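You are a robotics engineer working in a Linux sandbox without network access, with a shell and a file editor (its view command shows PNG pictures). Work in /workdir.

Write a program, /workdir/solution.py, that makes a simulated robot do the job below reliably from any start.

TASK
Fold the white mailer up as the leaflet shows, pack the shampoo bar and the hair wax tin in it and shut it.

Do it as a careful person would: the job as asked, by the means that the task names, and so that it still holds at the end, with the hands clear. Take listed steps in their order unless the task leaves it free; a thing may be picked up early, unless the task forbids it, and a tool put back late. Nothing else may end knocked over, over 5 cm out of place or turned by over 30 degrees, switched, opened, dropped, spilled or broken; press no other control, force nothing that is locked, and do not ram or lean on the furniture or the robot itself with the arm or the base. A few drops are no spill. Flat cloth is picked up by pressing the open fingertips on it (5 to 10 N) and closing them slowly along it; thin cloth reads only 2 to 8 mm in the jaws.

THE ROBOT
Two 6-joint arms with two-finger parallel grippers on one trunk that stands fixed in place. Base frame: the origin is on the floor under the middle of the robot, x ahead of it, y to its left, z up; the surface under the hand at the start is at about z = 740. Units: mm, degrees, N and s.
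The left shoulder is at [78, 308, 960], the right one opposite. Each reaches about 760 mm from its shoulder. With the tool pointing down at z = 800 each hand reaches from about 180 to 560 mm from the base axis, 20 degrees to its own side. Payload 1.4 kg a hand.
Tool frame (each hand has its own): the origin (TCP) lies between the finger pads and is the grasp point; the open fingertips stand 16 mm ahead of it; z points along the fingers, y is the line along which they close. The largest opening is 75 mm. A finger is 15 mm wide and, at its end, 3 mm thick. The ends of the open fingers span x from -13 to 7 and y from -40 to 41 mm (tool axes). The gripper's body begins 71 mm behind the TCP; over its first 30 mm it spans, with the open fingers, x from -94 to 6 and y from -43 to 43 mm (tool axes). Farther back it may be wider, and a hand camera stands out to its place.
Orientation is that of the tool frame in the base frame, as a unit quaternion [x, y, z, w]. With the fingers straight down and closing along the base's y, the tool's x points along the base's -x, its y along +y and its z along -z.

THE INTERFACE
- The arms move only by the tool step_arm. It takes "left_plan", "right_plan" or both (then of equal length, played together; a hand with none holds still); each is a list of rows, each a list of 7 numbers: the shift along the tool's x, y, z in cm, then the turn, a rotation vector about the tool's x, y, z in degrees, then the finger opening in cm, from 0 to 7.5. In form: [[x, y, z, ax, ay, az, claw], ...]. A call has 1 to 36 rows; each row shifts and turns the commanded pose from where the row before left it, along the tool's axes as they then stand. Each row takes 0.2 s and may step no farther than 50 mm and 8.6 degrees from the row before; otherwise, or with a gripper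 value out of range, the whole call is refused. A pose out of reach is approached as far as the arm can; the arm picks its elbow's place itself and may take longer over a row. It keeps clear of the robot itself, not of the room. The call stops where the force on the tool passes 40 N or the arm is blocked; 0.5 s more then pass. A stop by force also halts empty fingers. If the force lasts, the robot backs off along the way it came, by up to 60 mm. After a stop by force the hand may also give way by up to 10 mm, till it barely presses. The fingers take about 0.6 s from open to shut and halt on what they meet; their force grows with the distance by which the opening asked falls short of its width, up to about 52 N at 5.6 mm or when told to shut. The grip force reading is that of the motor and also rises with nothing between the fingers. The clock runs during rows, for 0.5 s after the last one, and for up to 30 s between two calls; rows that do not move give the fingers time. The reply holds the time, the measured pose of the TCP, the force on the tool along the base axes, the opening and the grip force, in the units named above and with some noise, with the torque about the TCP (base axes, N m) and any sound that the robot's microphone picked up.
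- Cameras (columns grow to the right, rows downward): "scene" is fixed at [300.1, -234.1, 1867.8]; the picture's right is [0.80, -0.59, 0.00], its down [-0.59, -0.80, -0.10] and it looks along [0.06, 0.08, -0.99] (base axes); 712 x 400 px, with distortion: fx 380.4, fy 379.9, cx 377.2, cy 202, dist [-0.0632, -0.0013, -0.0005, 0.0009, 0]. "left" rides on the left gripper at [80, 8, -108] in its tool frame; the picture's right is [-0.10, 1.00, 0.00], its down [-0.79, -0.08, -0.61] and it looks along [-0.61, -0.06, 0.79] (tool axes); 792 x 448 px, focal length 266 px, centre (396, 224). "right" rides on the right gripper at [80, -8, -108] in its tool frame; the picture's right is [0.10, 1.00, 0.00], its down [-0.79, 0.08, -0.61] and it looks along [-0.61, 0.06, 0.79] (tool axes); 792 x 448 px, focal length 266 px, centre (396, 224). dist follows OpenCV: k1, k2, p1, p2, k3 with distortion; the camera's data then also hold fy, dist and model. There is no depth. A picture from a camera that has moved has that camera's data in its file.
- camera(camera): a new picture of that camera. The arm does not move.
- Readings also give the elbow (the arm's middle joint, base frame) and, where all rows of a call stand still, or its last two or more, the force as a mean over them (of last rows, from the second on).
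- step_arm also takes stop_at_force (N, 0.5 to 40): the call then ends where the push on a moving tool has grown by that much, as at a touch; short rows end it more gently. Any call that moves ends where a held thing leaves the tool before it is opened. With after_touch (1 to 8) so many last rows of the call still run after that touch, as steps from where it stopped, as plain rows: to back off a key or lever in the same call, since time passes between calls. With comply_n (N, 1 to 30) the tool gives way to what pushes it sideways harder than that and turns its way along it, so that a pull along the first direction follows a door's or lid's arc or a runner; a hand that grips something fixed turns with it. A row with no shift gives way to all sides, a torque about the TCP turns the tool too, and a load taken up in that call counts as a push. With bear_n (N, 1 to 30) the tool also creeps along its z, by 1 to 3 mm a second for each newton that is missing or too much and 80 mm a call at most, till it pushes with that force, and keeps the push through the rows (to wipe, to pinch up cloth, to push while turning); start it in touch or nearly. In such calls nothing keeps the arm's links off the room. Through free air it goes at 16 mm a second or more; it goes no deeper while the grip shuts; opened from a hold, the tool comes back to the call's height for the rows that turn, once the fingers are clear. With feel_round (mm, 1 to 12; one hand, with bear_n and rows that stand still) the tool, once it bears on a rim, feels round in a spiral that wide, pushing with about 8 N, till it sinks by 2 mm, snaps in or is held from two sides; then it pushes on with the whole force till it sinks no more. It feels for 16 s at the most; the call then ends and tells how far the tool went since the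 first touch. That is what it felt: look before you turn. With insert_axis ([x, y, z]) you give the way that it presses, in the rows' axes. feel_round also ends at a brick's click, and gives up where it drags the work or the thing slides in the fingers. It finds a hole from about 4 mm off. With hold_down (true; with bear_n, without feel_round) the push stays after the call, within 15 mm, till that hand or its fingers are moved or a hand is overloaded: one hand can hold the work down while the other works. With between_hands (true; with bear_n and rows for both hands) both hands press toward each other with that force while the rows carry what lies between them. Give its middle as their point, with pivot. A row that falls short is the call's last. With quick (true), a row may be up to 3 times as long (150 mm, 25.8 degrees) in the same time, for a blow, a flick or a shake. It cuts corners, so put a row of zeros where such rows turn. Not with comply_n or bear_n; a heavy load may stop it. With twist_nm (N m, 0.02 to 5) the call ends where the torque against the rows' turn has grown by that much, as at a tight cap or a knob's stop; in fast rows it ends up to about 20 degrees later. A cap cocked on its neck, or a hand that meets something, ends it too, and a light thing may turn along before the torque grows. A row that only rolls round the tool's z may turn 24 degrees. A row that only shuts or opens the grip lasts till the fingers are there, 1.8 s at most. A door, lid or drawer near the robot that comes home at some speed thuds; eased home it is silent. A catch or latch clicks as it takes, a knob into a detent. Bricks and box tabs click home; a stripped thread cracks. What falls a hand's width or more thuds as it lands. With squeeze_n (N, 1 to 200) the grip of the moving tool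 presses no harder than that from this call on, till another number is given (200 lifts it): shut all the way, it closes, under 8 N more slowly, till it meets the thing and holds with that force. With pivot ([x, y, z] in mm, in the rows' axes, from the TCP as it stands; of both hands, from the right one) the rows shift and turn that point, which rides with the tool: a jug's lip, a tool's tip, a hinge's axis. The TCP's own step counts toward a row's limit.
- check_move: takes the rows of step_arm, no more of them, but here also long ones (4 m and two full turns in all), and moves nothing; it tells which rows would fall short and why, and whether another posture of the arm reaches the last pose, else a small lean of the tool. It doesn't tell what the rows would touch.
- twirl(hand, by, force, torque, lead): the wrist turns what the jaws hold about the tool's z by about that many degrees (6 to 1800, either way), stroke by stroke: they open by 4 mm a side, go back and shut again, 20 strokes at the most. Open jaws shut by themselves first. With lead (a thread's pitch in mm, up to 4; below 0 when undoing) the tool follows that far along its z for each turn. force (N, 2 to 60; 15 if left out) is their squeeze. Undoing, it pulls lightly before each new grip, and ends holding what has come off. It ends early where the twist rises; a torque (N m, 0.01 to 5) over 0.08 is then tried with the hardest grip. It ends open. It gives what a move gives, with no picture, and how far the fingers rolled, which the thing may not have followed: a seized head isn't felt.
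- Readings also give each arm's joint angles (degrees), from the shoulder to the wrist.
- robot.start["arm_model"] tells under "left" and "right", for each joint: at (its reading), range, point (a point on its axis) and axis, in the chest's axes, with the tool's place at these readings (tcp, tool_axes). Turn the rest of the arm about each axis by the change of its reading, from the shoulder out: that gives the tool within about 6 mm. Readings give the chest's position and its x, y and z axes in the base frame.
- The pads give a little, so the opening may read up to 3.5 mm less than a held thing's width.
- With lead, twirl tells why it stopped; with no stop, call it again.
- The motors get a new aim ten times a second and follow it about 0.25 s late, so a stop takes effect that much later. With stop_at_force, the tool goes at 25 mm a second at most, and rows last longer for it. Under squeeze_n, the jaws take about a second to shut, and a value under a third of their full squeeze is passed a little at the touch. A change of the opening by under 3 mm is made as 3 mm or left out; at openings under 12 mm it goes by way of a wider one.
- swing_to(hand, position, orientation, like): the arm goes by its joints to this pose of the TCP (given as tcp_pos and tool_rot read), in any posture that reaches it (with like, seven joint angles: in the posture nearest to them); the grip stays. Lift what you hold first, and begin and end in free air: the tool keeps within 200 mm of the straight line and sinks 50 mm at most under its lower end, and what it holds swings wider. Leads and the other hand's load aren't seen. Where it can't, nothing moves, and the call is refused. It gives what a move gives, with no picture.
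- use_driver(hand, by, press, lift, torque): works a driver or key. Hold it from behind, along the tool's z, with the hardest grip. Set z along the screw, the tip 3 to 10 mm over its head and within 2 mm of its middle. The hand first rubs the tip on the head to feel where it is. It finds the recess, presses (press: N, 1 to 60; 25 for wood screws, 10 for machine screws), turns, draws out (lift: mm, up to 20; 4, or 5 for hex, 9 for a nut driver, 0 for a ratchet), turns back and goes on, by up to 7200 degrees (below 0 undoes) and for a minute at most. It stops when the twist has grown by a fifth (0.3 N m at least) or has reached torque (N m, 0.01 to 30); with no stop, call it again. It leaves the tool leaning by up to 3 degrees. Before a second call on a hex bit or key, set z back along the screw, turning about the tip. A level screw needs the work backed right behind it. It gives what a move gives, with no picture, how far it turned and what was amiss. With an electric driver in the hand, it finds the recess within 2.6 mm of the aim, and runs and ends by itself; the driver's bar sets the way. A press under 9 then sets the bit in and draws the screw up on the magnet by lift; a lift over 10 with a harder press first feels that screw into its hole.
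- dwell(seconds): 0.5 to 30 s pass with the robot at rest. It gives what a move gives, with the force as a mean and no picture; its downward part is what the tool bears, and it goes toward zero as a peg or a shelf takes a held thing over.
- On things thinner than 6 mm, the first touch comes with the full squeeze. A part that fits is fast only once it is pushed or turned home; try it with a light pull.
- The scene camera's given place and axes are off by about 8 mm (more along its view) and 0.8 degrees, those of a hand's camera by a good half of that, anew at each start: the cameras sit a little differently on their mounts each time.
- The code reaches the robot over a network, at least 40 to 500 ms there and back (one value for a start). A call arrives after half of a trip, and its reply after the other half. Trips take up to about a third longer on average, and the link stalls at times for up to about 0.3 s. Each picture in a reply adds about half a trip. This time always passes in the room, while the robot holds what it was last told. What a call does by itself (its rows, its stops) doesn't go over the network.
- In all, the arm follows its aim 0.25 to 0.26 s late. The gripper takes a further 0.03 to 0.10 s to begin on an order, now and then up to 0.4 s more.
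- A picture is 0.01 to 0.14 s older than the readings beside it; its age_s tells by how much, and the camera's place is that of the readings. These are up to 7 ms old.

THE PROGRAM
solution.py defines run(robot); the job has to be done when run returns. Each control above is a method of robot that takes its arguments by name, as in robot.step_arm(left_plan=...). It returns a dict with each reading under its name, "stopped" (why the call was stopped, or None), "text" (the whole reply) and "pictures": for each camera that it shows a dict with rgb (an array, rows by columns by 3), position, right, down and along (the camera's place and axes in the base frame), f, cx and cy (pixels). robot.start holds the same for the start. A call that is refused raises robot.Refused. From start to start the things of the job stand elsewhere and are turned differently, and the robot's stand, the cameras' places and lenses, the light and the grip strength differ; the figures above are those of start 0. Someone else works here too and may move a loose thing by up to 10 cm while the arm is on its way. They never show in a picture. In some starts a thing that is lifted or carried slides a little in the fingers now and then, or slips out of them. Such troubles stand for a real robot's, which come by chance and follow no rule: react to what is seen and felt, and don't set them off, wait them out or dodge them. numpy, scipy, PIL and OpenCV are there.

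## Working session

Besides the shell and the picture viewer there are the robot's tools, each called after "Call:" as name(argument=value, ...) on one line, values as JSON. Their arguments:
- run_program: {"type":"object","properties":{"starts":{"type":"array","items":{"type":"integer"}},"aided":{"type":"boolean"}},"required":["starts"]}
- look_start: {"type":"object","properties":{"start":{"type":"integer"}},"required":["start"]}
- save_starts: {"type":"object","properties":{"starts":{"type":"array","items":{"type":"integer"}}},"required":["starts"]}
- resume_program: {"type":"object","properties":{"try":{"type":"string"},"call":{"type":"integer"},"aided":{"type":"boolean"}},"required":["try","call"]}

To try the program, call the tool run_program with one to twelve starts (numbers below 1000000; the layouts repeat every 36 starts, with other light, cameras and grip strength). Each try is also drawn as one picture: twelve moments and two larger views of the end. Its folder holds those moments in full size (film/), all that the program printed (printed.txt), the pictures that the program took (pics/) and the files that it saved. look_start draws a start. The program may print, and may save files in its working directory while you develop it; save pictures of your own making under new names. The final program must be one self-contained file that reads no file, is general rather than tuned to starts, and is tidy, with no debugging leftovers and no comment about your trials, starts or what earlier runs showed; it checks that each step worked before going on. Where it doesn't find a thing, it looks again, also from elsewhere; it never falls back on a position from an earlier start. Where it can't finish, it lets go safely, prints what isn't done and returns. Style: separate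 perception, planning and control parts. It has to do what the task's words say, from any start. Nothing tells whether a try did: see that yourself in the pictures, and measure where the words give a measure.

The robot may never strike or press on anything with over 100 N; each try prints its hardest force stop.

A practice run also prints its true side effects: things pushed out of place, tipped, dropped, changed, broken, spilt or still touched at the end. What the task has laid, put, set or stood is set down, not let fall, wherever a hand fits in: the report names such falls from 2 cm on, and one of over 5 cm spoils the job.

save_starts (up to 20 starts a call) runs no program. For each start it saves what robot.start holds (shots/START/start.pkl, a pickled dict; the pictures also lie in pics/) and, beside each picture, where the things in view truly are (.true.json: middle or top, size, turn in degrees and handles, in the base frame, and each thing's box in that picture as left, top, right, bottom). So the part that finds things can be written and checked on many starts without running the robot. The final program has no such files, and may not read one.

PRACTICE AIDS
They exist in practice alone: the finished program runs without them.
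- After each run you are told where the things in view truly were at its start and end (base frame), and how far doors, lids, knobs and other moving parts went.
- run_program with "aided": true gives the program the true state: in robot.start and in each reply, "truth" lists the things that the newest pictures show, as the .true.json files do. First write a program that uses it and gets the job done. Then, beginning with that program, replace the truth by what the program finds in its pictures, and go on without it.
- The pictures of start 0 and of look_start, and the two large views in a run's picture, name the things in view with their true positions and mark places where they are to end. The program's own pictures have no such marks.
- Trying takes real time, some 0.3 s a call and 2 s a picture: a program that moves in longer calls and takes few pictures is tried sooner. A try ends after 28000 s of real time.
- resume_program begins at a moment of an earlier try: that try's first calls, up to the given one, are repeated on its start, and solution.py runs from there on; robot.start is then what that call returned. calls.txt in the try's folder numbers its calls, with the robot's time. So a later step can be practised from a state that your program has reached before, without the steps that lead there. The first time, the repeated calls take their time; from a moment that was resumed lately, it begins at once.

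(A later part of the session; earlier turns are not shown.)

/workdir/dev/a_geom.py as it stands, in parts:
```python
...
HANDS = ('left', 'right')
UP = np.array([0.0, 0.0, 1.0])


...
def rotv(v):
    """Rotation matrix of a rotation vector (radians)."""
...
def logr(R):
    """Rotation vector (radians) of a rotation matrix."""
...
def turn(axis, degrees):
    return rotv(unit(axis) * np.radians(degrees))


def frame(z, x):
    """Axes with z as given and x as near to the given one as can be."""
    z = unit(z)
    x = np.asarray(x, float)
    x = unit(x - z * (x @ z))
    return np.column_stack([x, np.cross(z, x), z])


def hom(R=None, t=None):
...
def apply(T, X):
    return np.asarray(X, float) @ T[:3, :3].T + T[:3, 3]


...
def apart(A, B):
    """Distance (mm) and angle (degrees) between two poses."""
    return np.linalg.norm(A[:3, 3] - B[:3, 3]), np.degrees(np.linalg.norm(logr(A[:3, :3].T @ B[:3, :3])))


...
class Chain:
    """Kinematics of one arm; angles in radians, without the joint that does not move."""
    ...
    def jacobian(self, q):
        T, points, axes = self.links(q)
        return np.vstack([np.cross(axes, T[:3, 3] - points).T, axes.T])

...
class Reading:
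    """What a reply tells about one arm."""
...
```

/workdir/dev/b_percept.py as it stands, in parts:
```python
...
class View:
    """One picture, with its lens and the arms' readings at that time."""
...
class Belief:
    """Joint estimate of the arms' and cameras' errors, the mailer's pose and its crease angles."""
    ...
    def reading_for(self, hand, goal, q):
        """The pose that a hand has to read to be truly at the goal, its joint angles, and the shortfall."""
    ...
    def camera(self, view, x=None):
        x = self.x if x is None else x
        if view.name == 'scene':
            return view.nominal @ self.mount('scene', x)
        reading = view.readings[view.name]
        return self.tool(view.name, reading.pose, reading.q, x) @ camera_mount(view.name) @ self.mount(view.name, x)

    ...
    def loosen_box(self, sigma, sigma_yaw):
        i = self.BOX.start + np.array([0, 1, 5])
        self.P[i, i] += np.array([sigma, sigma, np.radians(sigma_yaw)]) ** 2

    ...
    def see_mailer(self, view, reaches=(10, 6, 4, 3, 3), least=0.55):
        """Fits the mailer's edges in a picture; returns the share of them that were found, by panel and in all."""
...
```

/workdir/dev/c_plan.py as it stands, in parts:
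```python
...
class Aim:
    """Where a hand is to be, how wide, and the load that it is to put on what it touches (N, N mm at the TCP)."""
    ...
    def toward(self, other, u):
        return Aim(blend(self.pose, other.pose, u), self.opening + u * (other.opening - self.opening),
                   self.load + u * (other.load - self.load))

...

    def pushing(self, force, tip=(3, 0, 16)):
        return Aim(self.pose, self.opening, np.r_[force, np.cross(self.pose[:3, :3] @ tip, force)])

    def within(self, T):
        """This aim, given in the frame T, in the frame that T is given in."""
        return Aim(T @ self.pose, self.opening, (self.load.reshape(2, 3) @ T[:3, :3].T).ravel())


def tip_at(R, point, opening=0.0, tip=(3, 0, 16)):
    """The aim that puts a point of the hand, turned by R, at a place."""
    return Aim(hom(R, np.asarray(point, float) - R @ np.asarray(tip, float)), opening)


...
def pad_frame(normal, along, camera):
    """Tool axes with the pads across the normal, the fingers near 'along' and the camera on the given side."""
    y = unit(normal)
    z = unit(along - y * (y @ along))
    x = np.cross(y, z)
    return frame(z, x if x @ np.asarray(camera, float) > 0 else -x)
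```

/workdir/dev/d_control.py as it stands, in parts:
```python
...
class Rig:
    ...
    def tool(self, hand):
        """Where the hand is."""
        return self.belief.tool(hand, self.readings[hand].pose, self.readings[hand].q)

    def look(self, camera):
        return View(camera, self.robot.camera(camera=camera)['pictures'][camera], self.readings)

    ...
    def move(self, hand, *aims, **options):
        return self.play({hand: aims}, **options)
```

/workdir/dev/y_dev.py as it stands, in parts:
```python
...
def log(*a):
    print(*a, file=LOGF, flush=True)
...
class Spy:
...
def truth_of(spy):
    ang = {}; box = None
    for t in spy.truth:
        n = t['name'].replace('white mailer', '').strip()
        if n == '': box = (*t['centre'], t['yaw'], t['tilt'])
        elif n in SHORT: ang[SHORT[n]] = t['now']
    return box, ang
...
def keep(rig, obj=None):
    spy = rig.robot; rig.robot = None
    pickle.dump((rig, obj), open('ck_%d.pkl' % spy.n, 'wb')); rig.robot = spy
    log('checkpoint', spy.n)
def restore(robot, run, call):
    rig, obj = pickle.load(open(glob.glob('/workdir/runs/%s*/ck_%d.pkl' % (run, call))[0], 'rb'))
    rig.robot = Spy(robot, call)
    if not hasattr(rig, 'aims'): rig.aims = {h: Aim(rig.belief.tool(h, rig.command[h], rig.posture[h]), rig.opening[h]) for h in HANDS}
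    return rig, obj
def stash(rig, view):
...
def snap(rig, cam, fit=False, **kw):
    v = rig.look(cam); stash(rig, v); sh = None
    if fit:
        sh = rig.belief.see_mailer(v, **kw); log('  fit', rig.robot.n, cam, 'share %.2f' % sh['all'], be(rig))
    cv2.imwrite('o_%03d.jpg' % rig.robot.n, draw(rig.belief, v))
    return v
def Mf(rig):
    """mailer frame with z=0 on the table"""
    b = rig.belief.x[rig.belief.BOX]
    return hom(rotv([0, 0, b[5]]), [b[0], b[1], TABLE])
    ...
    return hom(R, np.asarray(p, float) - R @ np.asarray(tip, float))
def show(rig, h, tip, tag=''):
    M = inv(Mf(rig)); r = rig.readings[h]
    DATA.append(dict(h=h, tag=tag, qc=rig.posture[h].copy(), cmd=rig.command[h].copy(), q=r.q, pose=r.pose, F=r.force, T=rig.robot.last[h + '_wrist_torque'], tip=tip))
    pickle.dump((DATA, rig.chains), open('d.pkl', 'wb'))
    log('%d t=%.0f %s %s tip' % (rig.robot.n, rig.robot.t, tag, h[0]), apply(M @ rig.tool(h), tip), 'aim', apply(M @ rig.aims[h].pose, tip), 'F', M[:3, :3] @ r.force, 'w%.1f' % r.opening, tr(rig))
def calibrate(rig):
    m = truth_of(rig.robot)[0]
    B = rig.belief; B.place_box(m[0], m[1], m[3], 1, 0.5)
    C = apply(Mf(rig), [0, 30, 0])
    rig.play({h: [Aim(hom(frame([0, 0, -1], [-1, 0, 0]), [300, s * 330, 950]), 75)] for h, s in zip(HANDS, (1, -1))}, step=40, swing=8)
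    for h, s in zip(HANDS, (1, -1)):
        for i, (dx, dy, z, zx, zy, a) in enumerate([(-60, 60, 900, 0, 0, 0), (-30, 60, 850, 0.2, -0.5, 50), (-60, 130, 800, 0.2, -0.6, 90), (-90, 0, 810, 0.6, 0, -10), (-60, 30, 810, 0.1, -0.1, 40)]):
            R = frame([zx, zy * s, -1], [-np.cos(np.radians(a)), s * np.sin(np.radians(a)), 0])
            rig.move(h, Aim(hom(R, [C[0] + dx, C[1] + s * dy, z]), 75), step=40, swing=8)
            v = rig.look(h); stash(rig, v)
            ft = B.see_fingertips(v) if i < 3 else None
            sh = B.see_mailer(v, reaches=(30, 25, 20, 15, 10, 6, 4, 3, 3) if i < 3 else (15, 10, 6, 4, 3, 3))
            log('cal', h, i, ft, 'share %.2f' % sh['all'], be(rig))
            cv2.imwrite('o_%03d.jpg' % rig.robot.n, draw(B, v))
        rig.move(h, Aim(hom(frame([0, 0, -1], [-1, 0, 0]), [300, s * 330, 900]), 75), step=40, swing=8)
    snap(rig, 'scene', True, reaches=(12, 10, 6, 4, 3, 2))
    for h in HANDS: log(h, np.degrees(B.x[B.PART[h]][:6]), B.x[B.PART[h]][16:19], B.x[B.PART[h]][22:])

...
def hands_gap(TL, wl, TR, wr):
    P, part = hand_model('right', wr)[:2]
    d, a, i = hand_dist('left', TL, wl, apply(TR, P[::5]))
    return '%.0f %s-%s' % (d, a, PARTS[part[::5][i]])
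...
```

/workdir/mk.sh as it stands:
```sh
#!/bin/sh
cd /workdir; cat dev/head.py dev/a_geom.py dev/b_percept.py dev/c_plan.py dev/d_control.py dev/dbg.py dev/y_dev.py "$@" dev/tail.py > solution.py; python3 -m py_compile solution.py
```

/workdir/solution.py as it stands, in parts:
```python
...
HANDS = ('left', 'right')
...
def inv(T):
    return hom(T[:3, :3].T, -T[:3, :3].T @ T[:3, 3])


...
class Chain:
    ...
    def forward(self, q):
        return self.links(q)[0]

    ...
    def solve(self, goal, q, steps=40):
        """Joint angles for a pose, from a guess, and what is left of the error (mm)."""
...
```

Call:
run_program(starts=[26], aided=true)

```text
start 26: the program ran to its end; ended at 42 s after 27 calls; force stops 0; side effects: order box is still touched; picture: runs/020_start26/film.png
truly, at the start (base frame, mm): white mailer middle [343.0, -45.0, 741.0], turned -167.0 degrees; shampoo bar middle [443.0, 338.0, 750.0], turned 104.0 degrees; white mailer inside top [344.0, -49.0, 743.0], turned -167.0 degrees; hair wax tin middle [366.0, -389.0, 749.0], turned 51.0 degrees; white mailer front wall middle [325.0, 35.0, 741.0], turned to 0.0 degrees (shut 90.0, open 0.0); white mailer left front ear middle [425.0, 56.0, 741.0], turned to -0.0 degrees (shut 90.0, open 0.0); white mailer right front ear middle [225.0, 12.0, 741.0], turned to -0.0 degrees (shut 90.0, open 0.0); white mailer lid middle [378.0, -203.0, 741.0], turned to -0.0 degrees (shut 90.0, open 0.0); white mailer right lid wing middle [286.0, -224.0, 741.0], turned to 0.0 degrees (shut 90.0, open 0.0); white mailer tuck flap middle [395.0, -278.0, 741.0], turned to -0.0 degrees (shut 90.0, open 0.0); white mailer back wall middle [361.0, -125.0, 741.0], turned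 to -0.0 degrees (shut 90.0, open 0.0); white mailer right back ear middle [260.0, -146.0, 741.0], turned to 0.0 degrees (shut 90.0, open 0.0); white mailer left outer wall middle [454.0, -20.0, 741.0], turned to -0.0 degrees (shut 90.0, open 0.0); white mailer right outer wall middle [232.0, -69.0, 741.0], turned to -0.0 degrees (shut 90.0, open 0.0); white mailer left lid wing middle [470.0, -183.0, 741.0], turned to 0.0 degrees (shut 90.0, open 0.0); white mailer left wall top middle [487.0, -13.0, 741.0], turned to -0.0 degrees (shut 90.0, open 0.0)
truly, at the end (base frame, mm): white mailer middle [343.0, -45.0, 741.0], turned -167.0 degrees; shampoo bar middle [443.0, 338.0, 750.0], turned 104.0 degrees; white mailer inside top [344.0, -49.0, 743.0], turned -167.0 degrees; hair wax tin middle [366.0, -389.0, 749.0], turned 51.0 degrees; white mailer front wall middle [325.0, 35.0, 742.0], turned to 0.0 degrees (shut 90.0, open 0.0); white mailer back wall middle [361.0, -125.0, 741.0], turned to -0.0 degrees (shut 90.0, open 0.0); white mailer right outer wall middle [232.0, -69.0, 741.0], turned to 0.0 degrees (shut 90.0, open 0.0); white mailer right front ear middle [225.0, 12.0, 742.0], turned to 0.0 degrees (shut 90.0, open 0.0); white mailer right back ear middle [260.0, -146.0, 742.0], turned to 0.0 degrees (shut 90.0, open 0.0); white mailer left outer wall middle [454.0, -20.0, 741.0], turned to 0.0 degrees (shut 90.0, open 0.0); white mailer right wall top middle [198.0, -77.0, 741.0], turned to -0.0 degrees (shut 90.0, open 0.0); white mailer left front ear middle [425.0, 56.0, 742.0], turned to 0.0 degrees (shut 90.0, open 0.0); white mailer left back ear middle [460.0, -101.0, 742.0], turned to 0.0 degrees (shut 90.0, open 0.0); white mailer left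 wall top middle [487.0, -13.0, 741.0], turned to -0.0 degrees (shut 90.0, open 0.0); white mailer lid middle [378.0, -203.0, 741.0], turned to 0.0 degrees (shut 90.0, open 0.0); white mailer right inner wall middle [166.0, -84.0, 741.0], turned to -0.0 degrees (shut 90.0, open 0.0)
truly, parts that move: white mailer front wall turns from 90 (shut) to 0 (open) degrees: 0 at the start, 0 to 0 on the way, 0 at the end; white mailer left front ear turns from 90 (shut) to 0 (open) degrees: -0 at the start, -0 to -0 on the way, 0 at the end; white mailer right front ear turns from 90 (shut) to 0 (open) degrees: -0 at the start, -0 to -0 on the way, 0 at the end; white mailer lid turns from 90 (shut) to 0 (open) degrees: -0 at the start, -0 to -0 on the way, 0 at the end; white mailer right lid wing turns from 90 (shut) to 0 (open) degrees: 0 at the start, 0 to 0 on the way, 0 at the end; white mailer tuck flap turns from 90 (shut) to 0 (open) degrees: -0 at the start, -0 to -0 on the way, -0 at the end; white mailer back wall turns from 90 (shut) to 0 (open) degrees: -0 at the start, -0 to -0 on the way, -0 at the end; white mailer right back ear turns from 90 (shut) to 0 (open) degrees: 0 at the start, 0 to 0 on the way, 0 at the end
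```

```bash
cd /workdir; cat runs/020*/log.txt; tail -30 runs/020*/texts.txt
```

```text
cal left 0 True share 0.93 B[343.2 -44.9 741.5 yaw -167.1 tilt 0.0] 
cal left 1 False share 0.94 B[343.2 -44.9 741.5 yaw -167.2 tilt 0.0] 
cal left 2 True share 0.92 B[343.2 -44.9 741.5 yaw -167.1 tilt 0.0] 
cal left 3 None share 0.90 B[343.1 -44.9 741.5 yaw -167.1 tilt 0.0] 
cal left 4 None share 0.89 B[343.2 -44.9 741.5 yaw -166.9 tilt 0.0] 
cal right 0 True share 0.94 B[343.0 -44.8 741.5 yaw -167.0 tilt 0.0] 
cal right 1 True share 0.93 B[343.0 -44.8 741.5 yaw -167.2 tilt 0.0] 
cal right 2 True share 0.87 B[342.9 -44.8 741.5 yaw -167.3 tilt 0.0] 
cal right 3 None share 0.93 B[342.9 -44.8 741.5 yaw -167.4 tilt 0.0] 
cal right 4 None share 0.92 B[342.8 -44.8 741.5 yaw -167.4 tilt 0.0] 
  fit 24 scene share 0.91 B[342.8 -44.7 741.5 yaw -167.4 tilt 0.0] 
left [ 0.5 -0.2  0.2 -2.6  3.1  2.6] [-11.5  -2.9   1.3] [-0.3  0.  -4.2]
right [ 0.4 -0.2  0.4  3.6 -0.4  2.9] [18.5 -6.  -2.1] [-1.5 -1.6  6.1]
checkpoint 24
  fit 26 right share 0.92 B[342.8 -44.7 741.5 yaw -167.3 tilt 0.1] 
27 t=42 hold r tip [19.7 -8.4  0.9] aim [ 20. -10.   3.] F [-0.5  0.  13.4] w0.0 T[343.0, -45.0, 741.0, -167.0, 0] 
checkpoint 27
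right_gripper_width: 0.0
right_grasp_force: 41.4
right_joint angles: [29.4, 35.3, 0.0, 115.6, 12.7, 58.1, 17.5]
right_elbow: [210.1, -215.0, 1174.9]
right joints allow a turn about the tool's z of: [100.0, -140.0]
chest position: [0.1, 0.1, 959.9]
chest axes: [[1.0, 0.0, 0.0], [0.0, 1.0, 0.0], [0.0, 0.0, 1.0]]
26 camera {'camera': 'right'} 
 taken
27 step_arm {'right_plan': 26} 
 t: 42.1
left_tcp_pos: [297.7, 323.4, 892.8]
left_tool_rot: [0.011, 0.999, -0.035, -0.028]
left_force: [-0.2, -0.9, 0.7]
left_wrist_torque: [0.05, -0.04, 0.03]
left_gripper_width: 74.9
left_grasp_force: 0.0
left_joint angles: [-6.7, 9.3, 0.0, 115.6, 58.9, 86.4, -8.1]
left_elbow: [121.8, 307.1, 1221.1]
right_tcp_pos: [325.4, -37.5, 756.5]
right_tool_rot: [-0.138, 0.944, 0.299, 0.013]
right_force: [0.5, 0.1, 13.4]
right_wrist_torque: [-0.01, 0.16, 0.01]
right_gripper_width: 0.0
right_grasp_force: 41.4
right_joint angles: [29.5, 39.0, 0.0, 115.8, 9.6, 58.5, 17.3]
right_elbow: [222.0, -208.0, 1164.9]
right joints allow a turn about the tool's z of: [100.0, -140.0]
chest position: [-0.0, 0.1, 959.9]
chest axes: [[1.0, 0.0, 0.0001], [0.0, 1.0, 0.0], [-0.0001, 0.0, 1.0]]
```

```bash
cd /workdir; cat > dev/e5.py <<'E'
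def run(robot):
    rig, _ = restore(robot, '020', 27)
    X, Y = np.eye(3)[:2]
    h = 'left'
    for lead, w, push in [(7, 70, 3), (7, 70, 5), (15, 60, 3), (15, 60, 5), (25, 45, 3), (25, 45, 5), (40, 30, 4)]:
        log('--- lead, w, push', lead, w, push)
        M = Mf(rig); a = np.radians(lead); cam = M[:3, :3].T @ [-1, 0, 0]
        R = pad_frame(Y * np.cos(a) + UP * np.sin(a), -UP, cam); tp = (3, -w / 2 * np.sign(R[1, 1]), 16)
        A = lambda y, z, f=(0, 0, 0), R=R: tip_at(R, [22, y, z], w, tp).pushing(np.array(f, float), tp).within(M)
        log('gap', hands_gap(A(-110, 0).pose, w, rig.tool('right'), 0))
        rig.move(h, A(-122, 30), A(-117, 12))
        rig.belief.loosen_box(1, 1); v = rig.look(h); rig.belief.see_mailer(v); M = Mf(rig)
        rig.move(h, A(-116, 4), A(-116, 0), A(-116, 0, (0, 0, -4)), step=3); show(rig, h, tp, 'touch')
        rig.move(h, A(-112, 0, (0, push + 1, -3)), A(-112, 0, (0, push, -2)), step=4); show(rig, h, tp, 'push')
        snap(rig, h)
        for z in (0, 4, 8, 12):
            rig.move(h, A(-112, z, (0, push, z * 0.15)), step=2); show(rig, h, tp, 'lift')
        snap(rig, h)
        rig.move(h, A(-125, 12), A(-122, 25), step=6); show(rig, h, tp, 'off')
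        if truth_of(rig.robot)[1].get('front', 0) > 0.4:
            rig.move(h, A(-105, 25), A(-105, 3, (0, 0, -6)), A(-105, 25), step=8); show(rig, h, tp, 'flat')
    keep(rig)
E
./mk.sh dev/e5.py
```

```text
(no output)
```

Call:
resume_program(try="020_start26", call=27, aided=true)

```text
start 26: the program ran to its end; ended at 162 s after 79 calls; force stops 0; side effects: order box is still touched; picture: runs/021_start26/film.png
truly, at the start (base frame, mm): white mailer middle [343.0, -45.0, 741.0], turned -167.0 degrees; shampoo bar middle [443.0, 338.0, 750.0], turned 104.0 degrees; white mailer inside top [344.0, -49.0, 743.0], turned -167.0 degrees; hair wax tin middle [366.0, -389.0, 749.0], turned 51.0 degrees; white mailer front wall middle [325.0, 35.0, 741.0], turned to 0.0 degrees (shut 90.0, open 0.0); white mailer left front ear middle [425.0, 56.0, 741.0], turned to -0.0 degrees (shut 90.0, open 0.0); white mailer right front ear middle [225.0, 12.0, 741.0], turned to -0.0 degrees (shut 90.0, open 0.0); white mailer lid middle [378.0, -203.0, 741.0], turned to -0.0 degrees (shut 90.0, open 0.0); white mailer right lid wing middle [286.0, -224.0, 741.0], turned to 0.0 degrees (shut 90.0, open 0.0); white mailer tuck flap middle [395.0, -278.0, 741.0], turned to -0.0 degrees (shut 90.0, open 0.0); white mailer back wall middle [361.0, -125.0, 741.0], turned to -0.0 degrees (shut 90.0, open 0.0); white mailer right back ear middle [260.0, -146.0, 741.0], turned to 0.0 degrees (shut 90.0, open 0.0); white mailer left outer wall middle [454.0, -20.0, 741.0], turned to -0.0 degrees (shut 90.0, open 0.0); white mailer right outer wall middle [232.0, -69.0, 741.0], turned to -0.0 degrees (shut 90.0, open 0.0); white mailer left lid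 wing middle [470.0, -183.0, 741.0], turned to 0.0 degrees (shut 90.0, open 0.0); white mailer left wall top middle [487.0, -13.0, 741.0], turned to -0.0 degrees (shut 90.0, open 0.0)
truly, at the end (base frame, mm): white mailer middle [344.0, -49.0, 741.0], turned -167.0 degrees; shampoo bar middle [443.0, 338.0, 750.0], turned 104.0 degrees; white mailer inside top [345.0, -53.0, 743.0], turned -167.0 degrees; hair wax tin middle [366.0, -389.0, 749.0], turned 51.0 degrees; white mailer front wall middle [326.0, 30.0, 741.0], turned to 0.0 degrees (shut 90.0, open 0.0); white mailer back wall middle [363.0, -129.0, 742.0], turned to 0.0 degrees (shut 90.0, open 0.0); white mailer right front ear middle [227.0, 7.0, 742.0], turned to 0.0 degrees (shut 90.0, open 0.0); white mailer right outer wall middle [233.0, -75.0, 742.0], turned to 0.1 degrees (shut 90.0, open 0.0); white mailer right back ear middle [262.0, -151.0, 742.0], turned to 0.0 degrees (shut 90.0, open 0.0); white mailer left outer wall middle [456.0, -24.0, 742.0], turned to 0.0 degrees (shut 90.0, open 0.0); white mailer right wall top middle [200.0, -82.0, 742.0], turned to -0.0 degrees (shut 90.0, open 0.0); white mailer left front ear middle [427.0, 52.0, 742.0], turned to 0.0 degrees (shut 90.0, open 0.0); white mailer left back ear middle [462.0, -105.0, 742.0], turned to 0.0 degrees (shut 90.0, open 0.0); white mailer left wall top middle [489.0, -17.0, 742.0], turned to 0.0 degrees (shut 90.0, open 0.0); white mailer lid middle [380.0, -208.0, 742.0], turned to -0.0 degrees (shut 90.0, open 0.0); white mailer right inner wall middle [168.0, -89.0, 742.0], turned to -0.0 degrees (shut 90.0, open 0.0)
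truly, parts that move: white mailer front wall turns from 90 (shut) to 0 (open) degrees: 0 at the start, 0 to 5.8 on the way, 0 at the end; white mailer left front ear turns from 90 (shut) to 0 (open) degrees: -0 at the start, -0 to -0 on the way, 0 at the end; white mailer right front ear turns from 90 (shut) to 0 (open) degrees: -0 at the start, -0 to -0 on the way, 0 at the end; white mailer lid turns from 90 (shut) to 0 (open) degrees: -0 at the start, -0 to -0 on the way, -0 at the end; white mailer right lid wing turns from 90 (shut) to 0 (open) degrees: 0 at the start, 0 to 0 on the way, 0 at the end; white mailer tuck flap turns from 90 (shut) to 0 (open) degrees: -0 at the start, -0 to -0 on the way, -0 at the end; white mailer back wall turns from 90 (shut) to 0 (open) degrees: -0 at the start, -0 to -0 on the way, 0 at the end; white mailer right back ear turns from 90 (shut) to 0 (open) degrees: 0 at the start, 0 to 0 on the way, 0 at the end
```

```bash
cd /workdir; cat runs/021*/log.txt | cut -c1-170
```

```text
--- lead, w, push 7 70 3
gap 26 f4-body
30 t=49 touch l tip [  28.9 -112.8    0.9] aim [  22. -116.   -0.] F [ 0.8 -1.   5.7] w69.2 T[343.0, -45.0, 741.0, -167.0, 0] 
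31 t=52 push l tip [  29.4 -111.1    1.3] aim [  22. -112.   -0.] F [-1.4 -2.5  4.4] w69.2 T[343.0, -45.0, 741.0, -167.0, 0] 
33 t=54 lift l tip [  29.5 -110.9    1.4] aim [  22. -112.   -0.] F [-0.9 -1.7  2.9] w69.2 T[343.0, -45.0, 741.0, -167.0, 0] 
34 t=55 lift l tip [  29.3 -110.8    1.6] aim [  22. -112.    4.] F [-0.7 -1.8 -0.5] w69.2 T[343.0, -45.0, 741.0, -167.0, 0] 
35 t=56 lift l tip [  29.3 -110.8    3.5] aim [  22. -112.    8.] F [-0.4 -2.2 -1.6] w69.2 T[343.0, -45.0, 741.0, -167.0, 0] front=2
36 t=57 lift l tip [  29.1 -110.6    7.9] aim [  22. -112.   12.] F [-0.8 -1.7 -1.8] w69.2 T[343.0, -45.0, 741.0, -167.0, 0] front=6
38 t=60 off l tip [  32.2 -120.6   19.2] aim [  22. -122.   25.] F [ 2.4 -3.1 -1.1] w69.2 T[343.0, -45.0, 741.0, -167.0, 0] 
39 t=63 flat l tip [  30.1 -104.    19.8] aim [  22. -105.   25.] F [-2.1  1.4 -1.9] w69.2 T[343.0, -45.0, 741.0, -167.0, 0] 
--- lead, w, push 7 70 5
gap 25 f4-body
42 t=67 touch l tip [  30.3 -112.3    3.1] aim [  22. -116.   -0.] F [-0.4 -0.6  7.2] w69.2 T[343.0, -45.0, 741.0, -167.0, 0] 
43 t=71 push l tip [  31.7 -109.3    3.6] aim [  22. -112.   -0.] F [-0.4 -4.9  5.6] w69.5 T[343.0, -45.0, 741.0, -167.0, 0] 
45 t=72 lift l tip [  31.6 -109.2    3.9] aim [  22. -112.   -0.] F [-0.9 -5.1  2.6] w69.5 T[343.0, -45.0, 741.0, -167.0, 0] 
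46 t=74 lift l tip [ 21.5 -81.6   7.1] aim [  22. -112.    4.] F [-0.8 -0.3 -0.6] w69.2 T[343.0, -45.0, 741.0, -167.0, 0] 
47 t=75 lift l tip [ 19.9 -76.8  11.3] aim [  22. -112.    8.] F [ 3.4 -3.9  0. ] w69.2 T[343.0, -45.0, 741.0, -167.0, 0] 
48 t=76 lift l tip [ 20.  -75.5  17. ] aim [  22. -112.   12.] F [-0.2  0.2 -2. ] w69.2 T[343.0, -45.0, 741.0, -167.0, 0] 
50 t=80 off l tip [  32.7 -120.3   19.5] aim [  22. -122.   25.] F [ 0.5 -0.3 -1.3] w69.2 T[343.0, -45.0, 741.0, -167.0, 0] 
--- lead, w, push 15 60 3
gap 42 f0-f0
53 t=84 touch l tip [  30.  -111.     3.5] aim [  22. -116.    0.] F [ 0.  -0.8  7.4] w60.0 T[343.0, -45.0, 741.0, -167.0, 0] 
54 t=87 push l tip [  30.9 -108.9    3.9] aim [  22. -112.    0.] F [ 1.  -5.   5.9] w60.0 T[343.0, -45.0, 741.0, -167.0, 0] 
56 t=88 lift l tip [  30.9 -108.7    4.2] aim [  22. -112.    0.] F [-0.6 -3.2  4.2] w60.0 T[343.0, -45.0, 741.0, -167.0, 0] 
57 t=90 lift l tip [  30.7 -108.2    4.4] aim [  22. -112.    4.] F [-0.5 -3.4  0.9] w60.0 T[343.0, -45.0, 741.0, -167.0, 0] 
58 t=91 lift l tip [ 24.1 -91.9  11.4] aim [  22. -112.    8.] F [-0.4  1.1 -0.7] w60.0 T[343.0, -45.0, 741.0, -167.0, 0] 
59 t=92 lift l tip [ 23.4 -90.1  15.5] aim [  22. -112.   12.] F [ 0.2  0.5 -0.2] w60.0 T[343.0, -45.0, 741.0, -167.0, 0] 
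61 t=95 off l tip [  32.9 -120.    20.5] aim [  22. -122.   25.] F [-0.5 -0.2 -3.7] w60.0 T[343.0, -45.0, 741.0, -167.0, 0] 
--- lead, w, push 15 60 5
gap 43 f0-f0
64 t=99 touch l tip [  29.7 -112.9    1. ] aim [  22. -116.    0.] F [-0.5 -1.1  7.1] w60.0 T[343.0, -45.0, 741.0, -167.0, 0] 
65 t=102 push l tip [  30.1 -110.     1.9] aim [  22. -112.    0.] F [-0.6 -4.9  4.2] w60.4 T[343.0, -45.0, 741.0, -167.0, 0] 
67 t=104 lift l tip [  30.1 -109.8    2. ] aim [  22. -112.    0.] F [ 0.5 -6.6  2.5] w60.4 T[343.0, -45.0, 741.0, -167.0, 0] 
68 t=105 lift l tip [  30.  -109.8    2.3] aim [  22. -112.    4.] F [-0.9 -5.1 -1.1] w60.4 T[343.0, -45.0, 741.0, -167.0, 0] 
69 t=107 lift l tip [  30.  -109.4    5.2] aim [  22. -112.    8.] F [-5.  -0.3 -3.1] w60.4 T[343.0, -45.0, 741.0, -167.0, 0] front=3
70 t=108 lift l tip [  30.1 -109.4    8.3] aim [  22. -112.   12.] F [ 0.9 -9.2 -1. ] w60.4 T[343.0, -45.0, 741.0, -167.0, 0] front=6
72 t=111 off l tip [  32.  -120.    20.1] aim [  22. -122.   25.] F [ 0.6 -0.8 -1.4] w60.0 T[343.0, -45.0, 741.0, -167.0, 0] 
--- lead, w, push 25 45 3
gap 59 f0-f0
75 t=116 touch l tip [  29.9 -112.8    1.7] aim [  22. -116.    0.] F [-1.2  0.9  4.9] w44.8 T[343.0, -45.0, 741.0, -167.0, 0] 
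76 t=118 push l tip [  30.6 -111.     2.3] aim [  22. -112.    0.] F [-1.6 -4.5  3.9] w44.8 T[343.0, -45.0, 741.0, -167.0, 0] 
78 t=120 lift l tip [  30.4 -110.7    2.7] aim [  22. -112.    0.] F [-2.6 -1.8  3. ] w45.2 T[343.0, -45.0, 741.0, -167.0, 0] 
79 t=122 lift l tip [  30.6 -110.6    2.7] aim [  22. -112.    4.] F [-2.  -3.4  0.5] w45.2 T[343.0, -45.0, 741.0, -167.0, 0] 
80 t=123 lift l tip [  30.4 -108.7    5.4] aim [  22. -112.    8.] F [ 0.6 -3.1 -1.1] w44.8 T[343.0, -45.0, 741.0, -167.0, 0] 
81 t=124 lift l tip [ 22.2 -91.   18.5] aim [  22. -112.   12.] F [-1.9  1.2 -4.1] w44.8 T[343.0, -45.0, 741.0, -167.0, 0] 
83 t=127 off l tip [  31.5 -119.4   20.3] aim [  22. -122.   25.] F [ 0.   0.2 -3.2] w44.8 T[343.0, -45.0, 741.0, -167.0, 0] 
--- lead, w, push 25 45 5
gap 59 f0-f0
86 t=131 touch l tip [  30.3 -113.8    1.2] aim [  22. -116.   -0.] F [ 0.2 -1.8  9. ] w44.8 T[343.0, -45.0, 741.0, -167.0, 0] 
87 t=134 push l tip [  29.4 -108.4    2.5] aim [  22. -112.   -0.] F [-0.7 -5.9  5.7] w45.2 T[344.0, -47.0, 741.0, -167.0, 0] 
89 t=136 lift l tip [  29.5 -108.1    2.6] aim [  22. -112.   -0.] F [ 2.2 -8.1  2.8] w45.2 T[344.0, -47.0, 741.0, -167.0, 0] 
90 t=137 lift l tip [  29.4 -108.1    2.8] aim [  22. -112.    4.] F [-2.6 -4.2 -0.7] w45.2 T[344.0, -47.0, 741.0, -167.0, 0] 
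91 t=138 lift l tip [ 23.8 -93.2  13.2] aim [  22. -112.    8.] F [-1.3 -0.5 -4.4] w44.8 T[344.0, -47.0, 741.0, -167.0, 0] 
92 t=140 lift l tip [ 17.9 -81.4  24. ] aim [  22. -112.   12.] F [-1.1 -0.2 -1.7] w44.8 T[344.0, -47.0, 741.0, -167.0, 0] 
94 t=143 off l tip [  31.  -120.2   20.3] aim [  22. -122.   25.] F [-1.1  1.1 -3.4] w44.8 T[344.0, -47.0, 741.0, -167.0, 0] 
95 t=146 flat l tip [  29.  -102.9   19.7] aim [  22. -105.   25.] F [-1.6  1.3 -2.2] w44.8 T[344.0, -47.0, 741.0, -167.0, 0] 
--- lead, w, push 40 30 4
gap 79 f0-f0
98 t=151 touch l tip [  30.  -113.7    1.2] aim [  22. -116.    0.] F [ 2.5 -2.6  6.5] w29.6 T[344.0, -47.0, 741.0, -167.0, 0] 
99 t=154 push l tip [  28.9 -108.3    2.5] aim [  22. -112.    0.] F [-0.3 -6.   5.1] w30.0 T[345.0, -49.0, 741.0, -167.0, 0] 
101 t=155 lift l tip [  29.2 -107.8    2.8] aim [  22. -112.    0.] F [-0.2 -6.5  2.4] w30.0 T[345.0, -49.0, 741.0, -167.0, 0] 
102 t=156 lift l tip [  30.  -107.8    3. ] aim [  22. -112.    4.] F [-2.  -3.6 -3. ] w30.0 T[345.0, -49.0, 741.0, -167.0, 0] 
103 t=158 lift l tip [ 22.9 -93.4  17.2] aim [  22. -112.    8.] F [-2.9  2.  -4.1] w29.6 T[345.0, -49.0, 741.0, -167.0, 0] 
104 t=159 lift l tip [ 21.7 -91.6  24. ] aim [  22. -112.   12.] F [-0.9 -0.2  1.9] w29.6 T[344.0, -49.0, 741.0, -167.0, 0] 
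106 t=162 off l tip [  32.5 -120.1   21.2] aim [  22. -122.   25.] F [-3.2  0.5 -4.7] w29.6 T[344.0, -49.0, 741.0, -167.0, 0] 
checkpoint 106
```

```bash
cd /workdir; cat > tmp/an4.py <<'E'
import sys,pickle,glob; sys.path.insert(0,'/workdir')
from solution import *
np.set_printoptions(precision=2,suppress=True,linewidth=200)
D,ch=pickle.load(open(glob.glob('runs/021*/d.pkl')[0],'rb'))
for d in D:
    if d['tag'] in('off','flat','touch'):
        c=ch[d['h']]; qc,_=c.solve(d['cmd']@inv(d['pose'])@c.forward(d['q']),d['q'])
        print(d['tag'],np.degrees(d['q']),np.degrees(d['q']-qc), d['pose'][:3,3]-d['cmd'][:3,3])
for r in ('012_start23','012_start8'):
  D,ch=pickle.load(open('runs/%s/d.pkl'%r,'rb'))
  for h in HANDS:
    print(r,h); prev=None
    for e in D[:30]:
        d=e[h]; c=ch[h]; qc,_=c.solve(d['cmd']@inv(d['pose'])@c.forward(d['q']),d['q'])
        if prev is not None and r=='012_start23' and h=='left': print('%6s'%d['tag'],np.degrees(qc-prev[0]),np.degrees(d['q']-prev[1]),np.degrees(d['q']-qc))
        prev=qc,d['q']
E
python3 tmp/an4.py
```

```text
touch [ 38.6  38.3 107.8  30.9  81.5  49.8] [ 0.43 -1.24  0.22  0.59 -1.88  1.31] [-4.83 -7.14  8.69]
off [ 38.3  35.1 108.4  34.5  81.4  49.4] [ 0.61  0.66  0.94 -0.85 -1.29  1.23] [-8.74 -3.19 -5.57]
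flat [ 39.7  37.  104.6  35.8  81.9  50.9] [ 0.51  0.33  1.12 -1.11 -0.88  1.17] [-7.03 -2.38 -4.94]
touch [ 38.9  38.1 107.6  31.4  81.8  50.1] [ 0.75 -1.57  0.14  1.09 -1.61  1.67] [-6.01 -7.92 10.75]
off [ 38.2  35.  108.4  34.4  81.2  49.6] [ 0.57  0.64  0.92 -0.76 -1.43  1.5 ] [-8.92 -3.49 -5.19]
touch [ 35.8  33.6 116.8  20.6  76.2  48. ] [ 0.81 -1.53 -0.01  0.35 -2.01  1.99] [ -3.54 -11.38  11.41]
off [ 35.1  30.  117.7  24.1  76.   47.4] [ 0.79  0.36  1.21 -1.07 -1.04  1.79] [-9.26 -3.79 -4.25]
touch [ 35.7  33.8 117.3  19.9  76.2  48. ] [ 0.57 -1.32  0.46 -0.31 -2.06  1.83] [-3.72 -9.51  8.84]
off [ 35.1  30.  117.9  23.7  75.9  47.4] [ 0.68  0.41  1.28 -1.36 -1.08  1.67] [-8.45 -3.6  -4.72]
touch [ 31.4  30.7 127.1   6.8  68.7  45.6] [ 0.75 -1.24  0.17 -0.56 -2.18  2.3 ] [ -1.95 -11.7   10.3 ]
off [ 30.6  26.7 127.5  11.1  68.2  44.7] [ 0.76  0.8   0.85 -1.18 -0.92  1.64] [-7.91 -4.06 -4.61]
touch [ 31.3  30.8 127.1   7.   68.6  45.3] [ 0.71 -1.24  0.31 -0.55 -2.16  2.24] [ -2.64 -10.86   9.85]
off [ 30.4  26.7 127.6  11.   68.   44.6] [ 0.52  0.7   1.1  -1.43 -1.02  1.82] [-7.5  -3.12 -4.57]
flat [ 32.7  28.3 124.7  11.2  69.4  46.7] [ 0.65  0.65  1.1  -1.8  -0.41  1.74] [-5.84 -3.13 -5.32]
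touch [ 24.7  32.1 138.8 -15.8  55.8  44.3] [ 0.64 -0.95  0.8  -2.55 -2.82  2.9 ] [ -1.29 -11.39  11.57]
off [ 24.   26.7 139.8 -10.8  55.5  43.5] [ 0.83  0.75  1.67 -2.64 -0.69  2.29] [-9.26 -3.6  -3.96]
012_start23 left
   big [ -2.78 -28.55  17.43  -4.75   5.2    3.65] [ -2.5 -27.1  15.7  -4.9   5.1   3.9] [ 0.25  0.58 -0.6  -0.13 -0.49  0.1 ]
  rest [-0.06  0.01 -0.06 -0.01 -0.1  -0.13] [ 0.1 -0.4  0.4  0.   0.3  0.1] [ 0.41  0.17 -0.14 -0.11 -0.09  0.33]
 small [ 0.27  0.24 -0.3   0.19  0.53  0.66] [0.1 0.  0.  0.  0.4 0.2] [ 0.25 -0.08  0.16 -0.3  -0.22 -0.13]
 small [-0.03  0.34 -0.2  -0.18 -0.31  0.08] [-0.2  0.   0.   0.1 -0.1  0. ] [ 0.08 -0.41  0.36 -0.02 -0.01 -0.2 ]
 small [ 1.86 -0.31  1.87 -1.55  0.93  1.3 ] [ 1.4 -0.1  1.4 -1.2  0.6  1.3] [-0.39 -0.2  -0.11  0.33 -0.34 -0.21]
 small [-2.81  3.9  -2.45 -0.1  -3.76 -3.19] [-2.3  3.8 -1.8 -0.4 -3.2 -2.9] [ 0.12 -0.3   0.54  0.03  0.22  0.08]
 small [ 0.34 -0.94  0.16 -0.83  0.94 -2.48] [ 0.  -0.8 -0.2 -0.8  0.5 -2.5] [-0.22 -0.16  0.18  0.06 -0.22  0.06]
 small [ 0.14  0.66 -0.1  -1.02 -0.39 -0.9 ] [ 0.2  0.4 -0.1 -0.6 -0.1 -0.9] [-0.16 -0.42  0.18  0.48  0.07  0.06]
 small [ 5.8   2.13  5.13 -4.41  4.72  4.28] [ 5.9  2.2  4.7 -4.5  4.5  4. ] [-0.05 -0.35 -0.25  0.39 -0.15 -0.22]
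   big [ -6.06  -6.25  -3.46   1.92  -8.82 -22.22] [ -5.6  -5.8  -3.    1.2  -8.2 -21.5] [ 0.41  0.1   0.2  -0.33  0.47  0.5 ]
  rest [ 0.11 -0.13  0.14 -0.13  0.27  0.29] [0.  0.  0.  0.  0.1 0.1] [ 0.3   0.23  0.06 -0.2   0.3   0.31]
 small [ 0.25 -0.02  0.07 -0.07  0.35  0.14] [ 0.1  0.  -0.1  0.2  0.   0. ] [ 0.15  0.25 -0.1   0.07 -0.05  0.16]
 small [ 0.05  0.77 -1.16  0.9  -0.23  0.05] [ 0.1  0.1 -0.6  0.4  0.   0. ] [ 0.2  -0.42  0.46 -0.43  0.18  0.12]
 small [-1.66  0.96  0.43 -0.35 -0.71 -1.54] [-1.3  0.7  0.   0.1 -0.2 -1. ] [ 0.56 -0.69  0.03  0.03  0.69  0.66]
 small [ 0.77  0.49  1.5  -2.54 -0.2   3.65] [ 0.4  1.   1.1 -2.4 -0.7  2.9] [ 0.19 -0.17 -0.36  0.17  0.19 -0.09]
 small [-1.09  3.58 -4.81  1.22 -0.84  0.75] [-0.7  3.6 -4.1  0.8 -0.5  1. ] [ 0.58 -0.15  0.34 -0.25  0.53  0.16]
 small [-1.05  0.85 -0.49  0.33 -1.29 -1.65] [-1.5  1.  -0.8  0.7 -1.5 -1.5] [ 0.13 -0.    0.03  0.12  0.33  0.31]
 small [ 1.91 -1.59  3.22 -4.8   0.82  0.26] [ 1.8 -1.4  2.8 -4.4  0.5 -0.1] [ 0.03  0.19 -0.39  0.52  0.01 -0.05]
   big [  8.98  23.12 -11.59  -1.45  17.67  15.36] [  8.6  22.5 -10.6  -2.1  17.2  14.9] [-0.35 -0.44  0.6  -0.13 -0.46 -0.51]
  rest [-0.03 -0.01  0.01 -0.01 -0.01 -0.03] [0. 0. 0. 0. 0. 0.] [-0.32 -0.43  0.59 -0.11 -0.45 -0.47]
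 small [-0.    0.31 -0.21 -0.34 -0.16 -0.16] [ 0.1  0.3 -0.2 -0.2  0.   0. ] [-0.22 -0.44  0.6   0.02 -0.29 -0.31]
 small [ 0.24 -1.7   1.66 -0.04  0.08  0.57] [ 0.1 -1.   1.  -0.1  0.   0.6] [-0.35  0.27 -0.06 -0.04 -0.37 -0.28]
 small [-1.07  0.95 -0.23 -1.71  0.14 -0.64] [-0.5  0.3  0.  -1.5  0.4 -0.4] [ 0.22 -0.38  0.17  0.17 -0.11 -0.04]
 small [-3.28 -0.82  0.19 -0.95 -2.87 -4.93] [-3.2 -0.2  0.1 -0.9 -2.1 -4.4] [0.3  0.24 0.09 0.22 0.66 0.49]
 small [ 0.27 -2.04  3.46 -2.8  -1.42 -1.14] [ 0.1 -1.9  3.  -2.4 -1.7 -1.3] [ 0.13  0.38 -0.37  0.62  0.39  0.32]
 small [ 0.85  0.27 -0.8   1.16  0.25  1.33] [ 0.4  0.   0.   0.2 -0.1  0.5] [-0.32  0.11  0.42 -0.33  0.03 -0.51]
 small [-1.45 -6.59  7.45 -3.23 -0.44  1.8 ] [-0.9 -6.4  6.9 -2.7 -0.2  2.2] [ 0.23  0.3  -0.12  0.2   0.27 -0.11]
   big [-12.09  -4.7   -5.26  23.93 -20.17 -18.86] [-12.2  -4.8  -4.6  23.1 -20.  -18.4] [ 0.12  0.2   0.53 -0.63  0.44  0.36]
  rest [ 0.01 -0.11  0.1  -0.1  -0.02  0.12] [0.  0.  0.  0.  0.  0.1] [ 0.11  0.3   0.44 -0.53  0.46  0.34]
012_start23 right
012_start8 left
012_start8 right
```

```bash
cd /workdir; cat > dev/d_control.py <<'E'

# ---------------------------------------------------------------- control

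class Arm:
    """One arm's command, and what has been learnt about how its soft, sticky joints follow it."""
    STIFFNESS = 1000 * np.array([80, 80, 80, 11, 11.5, 10])
    CENTRE = np.array([350.0, 0.0, 800.0])
    FRICTION, SAG = slice(6, 12), slice(12, 18)
    SAG_SIGMA = np.radians(0.15)

    def __init__(self, chain):
        self.chain = chain
        self.x = np.r_[np.zeros(6), np.radians([0.3] * 6), np.zeros(6)]
        self.P = np.diag(np.r_[np.zeros(6), np.radians([0.12] * 6), [self.SAG_SIGMA] * 6] ** 2)
        self.command = self.q = self.way = self.aim = None

    def start_over(self, reading, aim):
        """Takes the place where the hand stands as its command, which is then known only roughly."""
        self.command, self.q, self.way, self.aim = reading.pose, reading.q, np.zeros(6), aim
        spread = np.linalg.inv(self.lever(reading.pose)) @ self.chain.jacobian(reading.q) * np.radians(0.45)
        self.P[:6] = self.P[:, :6] = 0
        self.P[:6, :6] = spread @ spread.T

    def lever(self, pose):
        """How a small shift and turn about CENTRE moves a pose."""
        A = np.eye(6)
        A[:3, 3:] = np.cross(np.eye(3), pose[:3, 3] - self.CENTRE).T
        return A

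    def command_for(self, pose, q, way, load):
        """What to ask of the joints so that they come to a pose, moving the given way and under a load."""
        lead = way * self.x[self.FRICTION] - self.x[self.SAG] + self.chain.jacobian(q).T @ load / self.STIFFNESS
        return self.chain.forward(q + lead) @ inv(self.chain.forward(q)) @ pose

    def advance(self, aim, command, q, way):
        keep = np.exp(-np.degrees(np.abs(q - self.q).max()) / 40)
        self.x[self.SAG] *= keep
        self.P[self.SAG] *= keep
        self.P[:, self.SAG] *= keep
        self.P[self.SAG, self.SAG] += (1 - keep ** 2) * self.SAG_SIGMA ** 2 * np.eye(6)
        self.aim, self.command, self.q, self.way = aim, command, q, way

    def learn(self, reading):
        """Learns from where the free hand has come to rest."""
        J = self.chain.jacobian(reading.q)
        H = np.hstack([self.lever(reading.pose), -J * self.way, J])
        off = np.r_[reading.pose[:3, 3] - self.command[:3, 3], logr(reading.pose[:3, :3] @ self.command[:3, :3].T)]
        residual = off - H @ self.x
        noise = np.radians(0.08 + 0.15 * (1 - np.abs(self.way)))
        S = H @ self.P @ H.T + (J * noise ** 2) @ J.T + np.diag([0.02] * 3 + [1e-6] * 3)
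        if residual @ np.linalg.solve(S, residual) > 60:
            return
        gain = self.P @ H.T @ np.linalg.inv(S)
        self.x += gain @ residual
        self.P -= gain @ H @ self.P
        R = rotv(self.x[3:6])
        self.command = hom(R, self.x[:3] + self.CENTRE - R @ self.CENTRE) @ self.command
        self.x[:6] = 0


class Rig:
    """The arms and cameras, moved and read in true poses."""

    def __init__(self, robot):
        self.robot = robot
        self.chains = {h: Chain(robot.start, h) for h in HANDS}
        self.belief = Belief(self.chains)
        self.arms = {h: Arm(self.chains[h]) for h in HANDS}
        self.take(robot.start)
        for hand in HANDS:
            self.arms[hand].start_over(self.readings[hand], Aim(self.tool(hand), self.readings[hand].opening))

    def take(self, reply):
        self.readings = {h: Reading(reply, h) for h in HANDS}

    def tool(self, hand):
        """Where the hand is."""
        return self.belief.tool(hand, self.readings[hand].pose, self.readings[hand].q)

    def aim(self, hand):
        return self.arms[hand].aim

    def look(self, camera):
        return View(camera, self.robot.camera(camera=camera)['pictures'][camera], self.readings)

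    def next_row(self, hand, last, aim):
        """The row that leads on to an aim, and the state after it: aim, command, joint angles, their way."""
        _, command, q, way = last
        pose, q_new, _ = self.belief.reading_for(hand, aim.pose, q)
        way = np.clip(way + np.degrees(q_new - q) / 0.1, -1, 1)
        D = inv(command) @ self.arms[hand].command_for(pose, q_new, way, aim.load)
        spin = logr(D[:3, :3])
        spin *= min(1, np.radians(8.5) / (np.linalg.norm(spin) + 1e-12))
        shift = D[:3, 3] * min(1, 49 / (np.linalg.norm(D[:3, 3]) + 1e-12))
        row = [float(v) for v in (*shift / 10, *np.degrees(spin), np.clip(aim.opening, 0, 75) / 10)]
        return row, (aim, command @ hom(rotv(spin), shift), q_new, way)

    def rows(self, paths, step, swing):
        """Cuts paths of equal length into short steps: for each hand a list of rows with the states after them."""
        rows = {h: [(None, (a.aim, a.command, a.q, a.way))] for h, a in self.arms.items() if h in paths}
        for goals in zip(*paths.values()):
            legs = {h: (rows[h][-1][1][0], goal) for h, goal in zip(paths, goals)}
            n = 1
            for begin, goal in legs.values():
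                far, turned = apart(begin.pose, goal.pose)
                n = max(n, far / step, turned / swing, np.abs(goal.load - begin.load)[:3].max() / 1.5)
            n = int(np.ceil(n))
            for h, (begin, goal) in legs.items():
                for i in range(n):
                    rows[h].append(self.next_row(h, rows[h][-1][1], begin.toward(goal, (i + 1) / n)))
        return {h: r[1:] for h, r in rows.items()}

    def play(self, paths, step=20.0, swing=6.0, rest=0, free=False, **options):
        """Takes the hands through lists of aims of equal length; tells whether they got through."""
        rows = self.rows(paths, step, swing)
        for r in rows.values():
            r += [([0.0] * 6 + r[-1][0][6:], r[-1][1])] * (rest + free)
        for i in range(0, len(next(iter(rows.values()))), 36):
            part = {h: r[i:i + 36] for h, r in rows.items()}
            reply = self.robot.step_arm(**{h + '_plan': [row for row, _ in r] for h, r in part.items()}, **options)
            self.take(reply)
            for h, r in part.items():
                self.arms[h].advance(*r[-1][1])
            if reply['stopped'] or 'short' in reply['text']:
                for h in rows:
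                    self.arms[h].start_over(self.readings[h], Aim(self.tool(h), self.aim(h).opening))
                return False
        if free:
            for h in rows:
                self.arms[h].learn(self.readings[h])
        return True

    def move(self, hand, *aims, **options):
        return self.play({hand: aims}, **options)

    def place(self, hand, *aims, within=1.0, **options):
        """Moves a free hand, and corrects it till its fingertips are that near (mm) to the last aim."""
        through = self.move(hand, *aims, free=True, **options)
        for _ in range(3):
            if not through or np.linalg.norm(apply(self.tool(hand), TIP) - apply(aims[-1].pose, TIP)) < within:
                break
            self.arms[hand].q = self.readings[hand].q
            through = self.move(hand, aims[-1], free=True)
        return through
E
python3 - <<'E'
import re
s=open('/workdir/dev/a_geom.py').read()
s=s.replace("UP = np.array([0.0, 0.0, 1.0])\n","X, Y, UP = np.eye(3)\nTIP = np.array([3.0, 0.0, 16.0])\n")
open('/workdir/dev/a_geom.py','w').write(s)
s=open('/workdir/dev/c_plan.py').read()
s=s.replace("tip=(3, 0, 16)","tip=TIP")
open('/workdir/dev/c_plan.py','w').write(s)
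s=open('/workdir/dev/y_dev.py').read()
s=s.replace("    if not hasattr(rig, 'aims'): rig.aims = {h: Aim(rig.belief.tool(h, rig.command[h], rig.posture[h]), rig.opening[h]) for h in HANDS}\n","")
s=s.replace("qc=rig.posture[h].copy(), cmd=rig.command[h].copy(),","qa=rig.arms[h].q.copy(), way=rig.arms[h].way.copy(), cmd=rig.arms[h].command.copy(),").replace("rig.aims[h].pose","rig.aim(h).pose")
s=s.replace("step=40, swing=8)","step=40, swing=7, free=True)").replace("def show(rig, h, tip, tag=''):","def show(rig, h, tip=TIP, tag=''):")
open('/workdir/dev/y_dev.py','w').write(s)
E
grep -n "\bX\b\|\bY\b" dev/a_geom.py dev/b_percept.py | head -30
cat > dev/e4.py <<'E'
def run(robot):
    rig = Rig(Spy(robot))
    calibrate(rig)
    keep(rig)
    rng = np.random.default_rng(0)
    for h in HANDS: log(h, 'f', np.degrees(rig.arms[h].x[6:]) * 100)
    for k in range(6):
        base = {h: hom(rotv(rng.normal(size=3) * 0.2) @ frame(-UP, -X) @ turn(Y, -15), np.array([330, s * 200, 860]) + rng.uniform(-40, 40, 3)) for h, s in zip(HANDS, (1, -1))}
        for j, sc in enumerate([0, 0, 20, 5, 2, 10]):
            goal = {h: Aim(base[h] @ hom(rotv(rng.normal(size=3) * sc / 300), rng.normal(size=3) * sc), 50) for h in HANDS}
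            if j == 1:
                for h in HANDS: rig.arms[h].q = rig.readings[h].q
            rig.play({h: [goal[h]] for h in HANDS}, free=True, step=20 if j == 0 else 6)
            log(k, sc, *[(apply(rig.tool(h), TIP) - apply(goal[h].pose, TIP), np.degrees(rig.readings[h].q - rig.arms[h].q)) for h in HANDS])
    for h in HANDS: log(h, 'f', np.degrees(rig.arms[h].x[6:]) * 100)
E
./mk.sh dev/e4.py
```

```text
dev/a_geom.py:7:X, Y, UP = np.eye(3)
dev/a_geom.py:62:def apply(T, X):
dev/a_geom.py:63:    return np.asarray(X, float) @ T[:3, :3].T + T[:3, 3]
dev/b_percept.py:16:    def pixels(self, Y):
dev/b_percept.py:18:        xy = Y[..., :2] / np.maximum(Y[..., 2:], 1.0)
dev/b_percept.py:106:        X = np.einsum('nij,nj->ni', R, EDGE_AT) + t + normal * CARD / 2
dev/b_percept.py:108:        ray = X - eye
dev/b_percept.py:112:        Y = apply(to_camera, X)
dev/b_percept.py:113:        uv = view.pixels(Y)
dev/b_percept.py:114:        tangent = view.pixels(apply(to_camera, X + 0.5 * np.cross(normal, out))) - uv
dev/b_percept.py:116:        spread = ((view.pixels(apply(to_camera, X + 0.5 * out)) - uv) * n).sum(1) * 2
dev/b_percept.py:119:        keep = (Y[:, 2] > 25) & view.within(uv) & (np.abs(spread) > 0.12) & ((normal * ray).sum(1) < -0.15)
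dev/b_percept.py:125:        free = first_panel(poses, eye, X[k] - np.minimum(1, 3 / np.linalg.norm(lean, axis=1))[:, None] * lean, own)
dev/b_percept.py:126:        beyond = first_panel(poses, eye, X[k] + 1.5 * lean, own)
dev/b_percept.py:134:        self.X, self.Y, self.uv, self.n = X[k], Y[k], uv[k], n[k]
dev/b_percept.py:276:        for Y in sorted(pieces, key=lambda p: -np.linalg.norm(p, axis=1).min()):
dev/b_percept.py:277:            if (Y[:, 2] > 15).sum() > 2:
dev/b_percept.py:278:                hull = cv2.convexHull(np.clip(view.pixels(Y[Y[:, 2] > 15]), -5e3, 5e3).astype(np.int32))
dev/b_percept.py:279:                cv2.fillConvexPoly(depth, hull, float(np.linalg.norm(Y, axis=1).min()))
dev/b_percept.py:284:        Y = edges.Y
dev/b_percept.py:285:        g = np.stack([((view.pixels(Y + 0.1 * d) - edges.uv) * edges.n).sum(1) * 10 for d in np.eye(3)], 1)
dev/b_percept.py:286:        by_camera = -np.hstack([np.cross(Y, g), g])
dev/b_percept.py:288:        by_state = np.zeros((len(Y), len(x)))
dev/b_percept.py:289:        by_state[:, self.BOX] = np.hstack([g, np.cross(edges.X - x[self.BOX][:3], g)])
dev/b_percept.py:293:            swing = np.cross(T[:3, :3] @ [out[1], -out[0], 0], edges.X - apply(T, [*point, 0]))
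```

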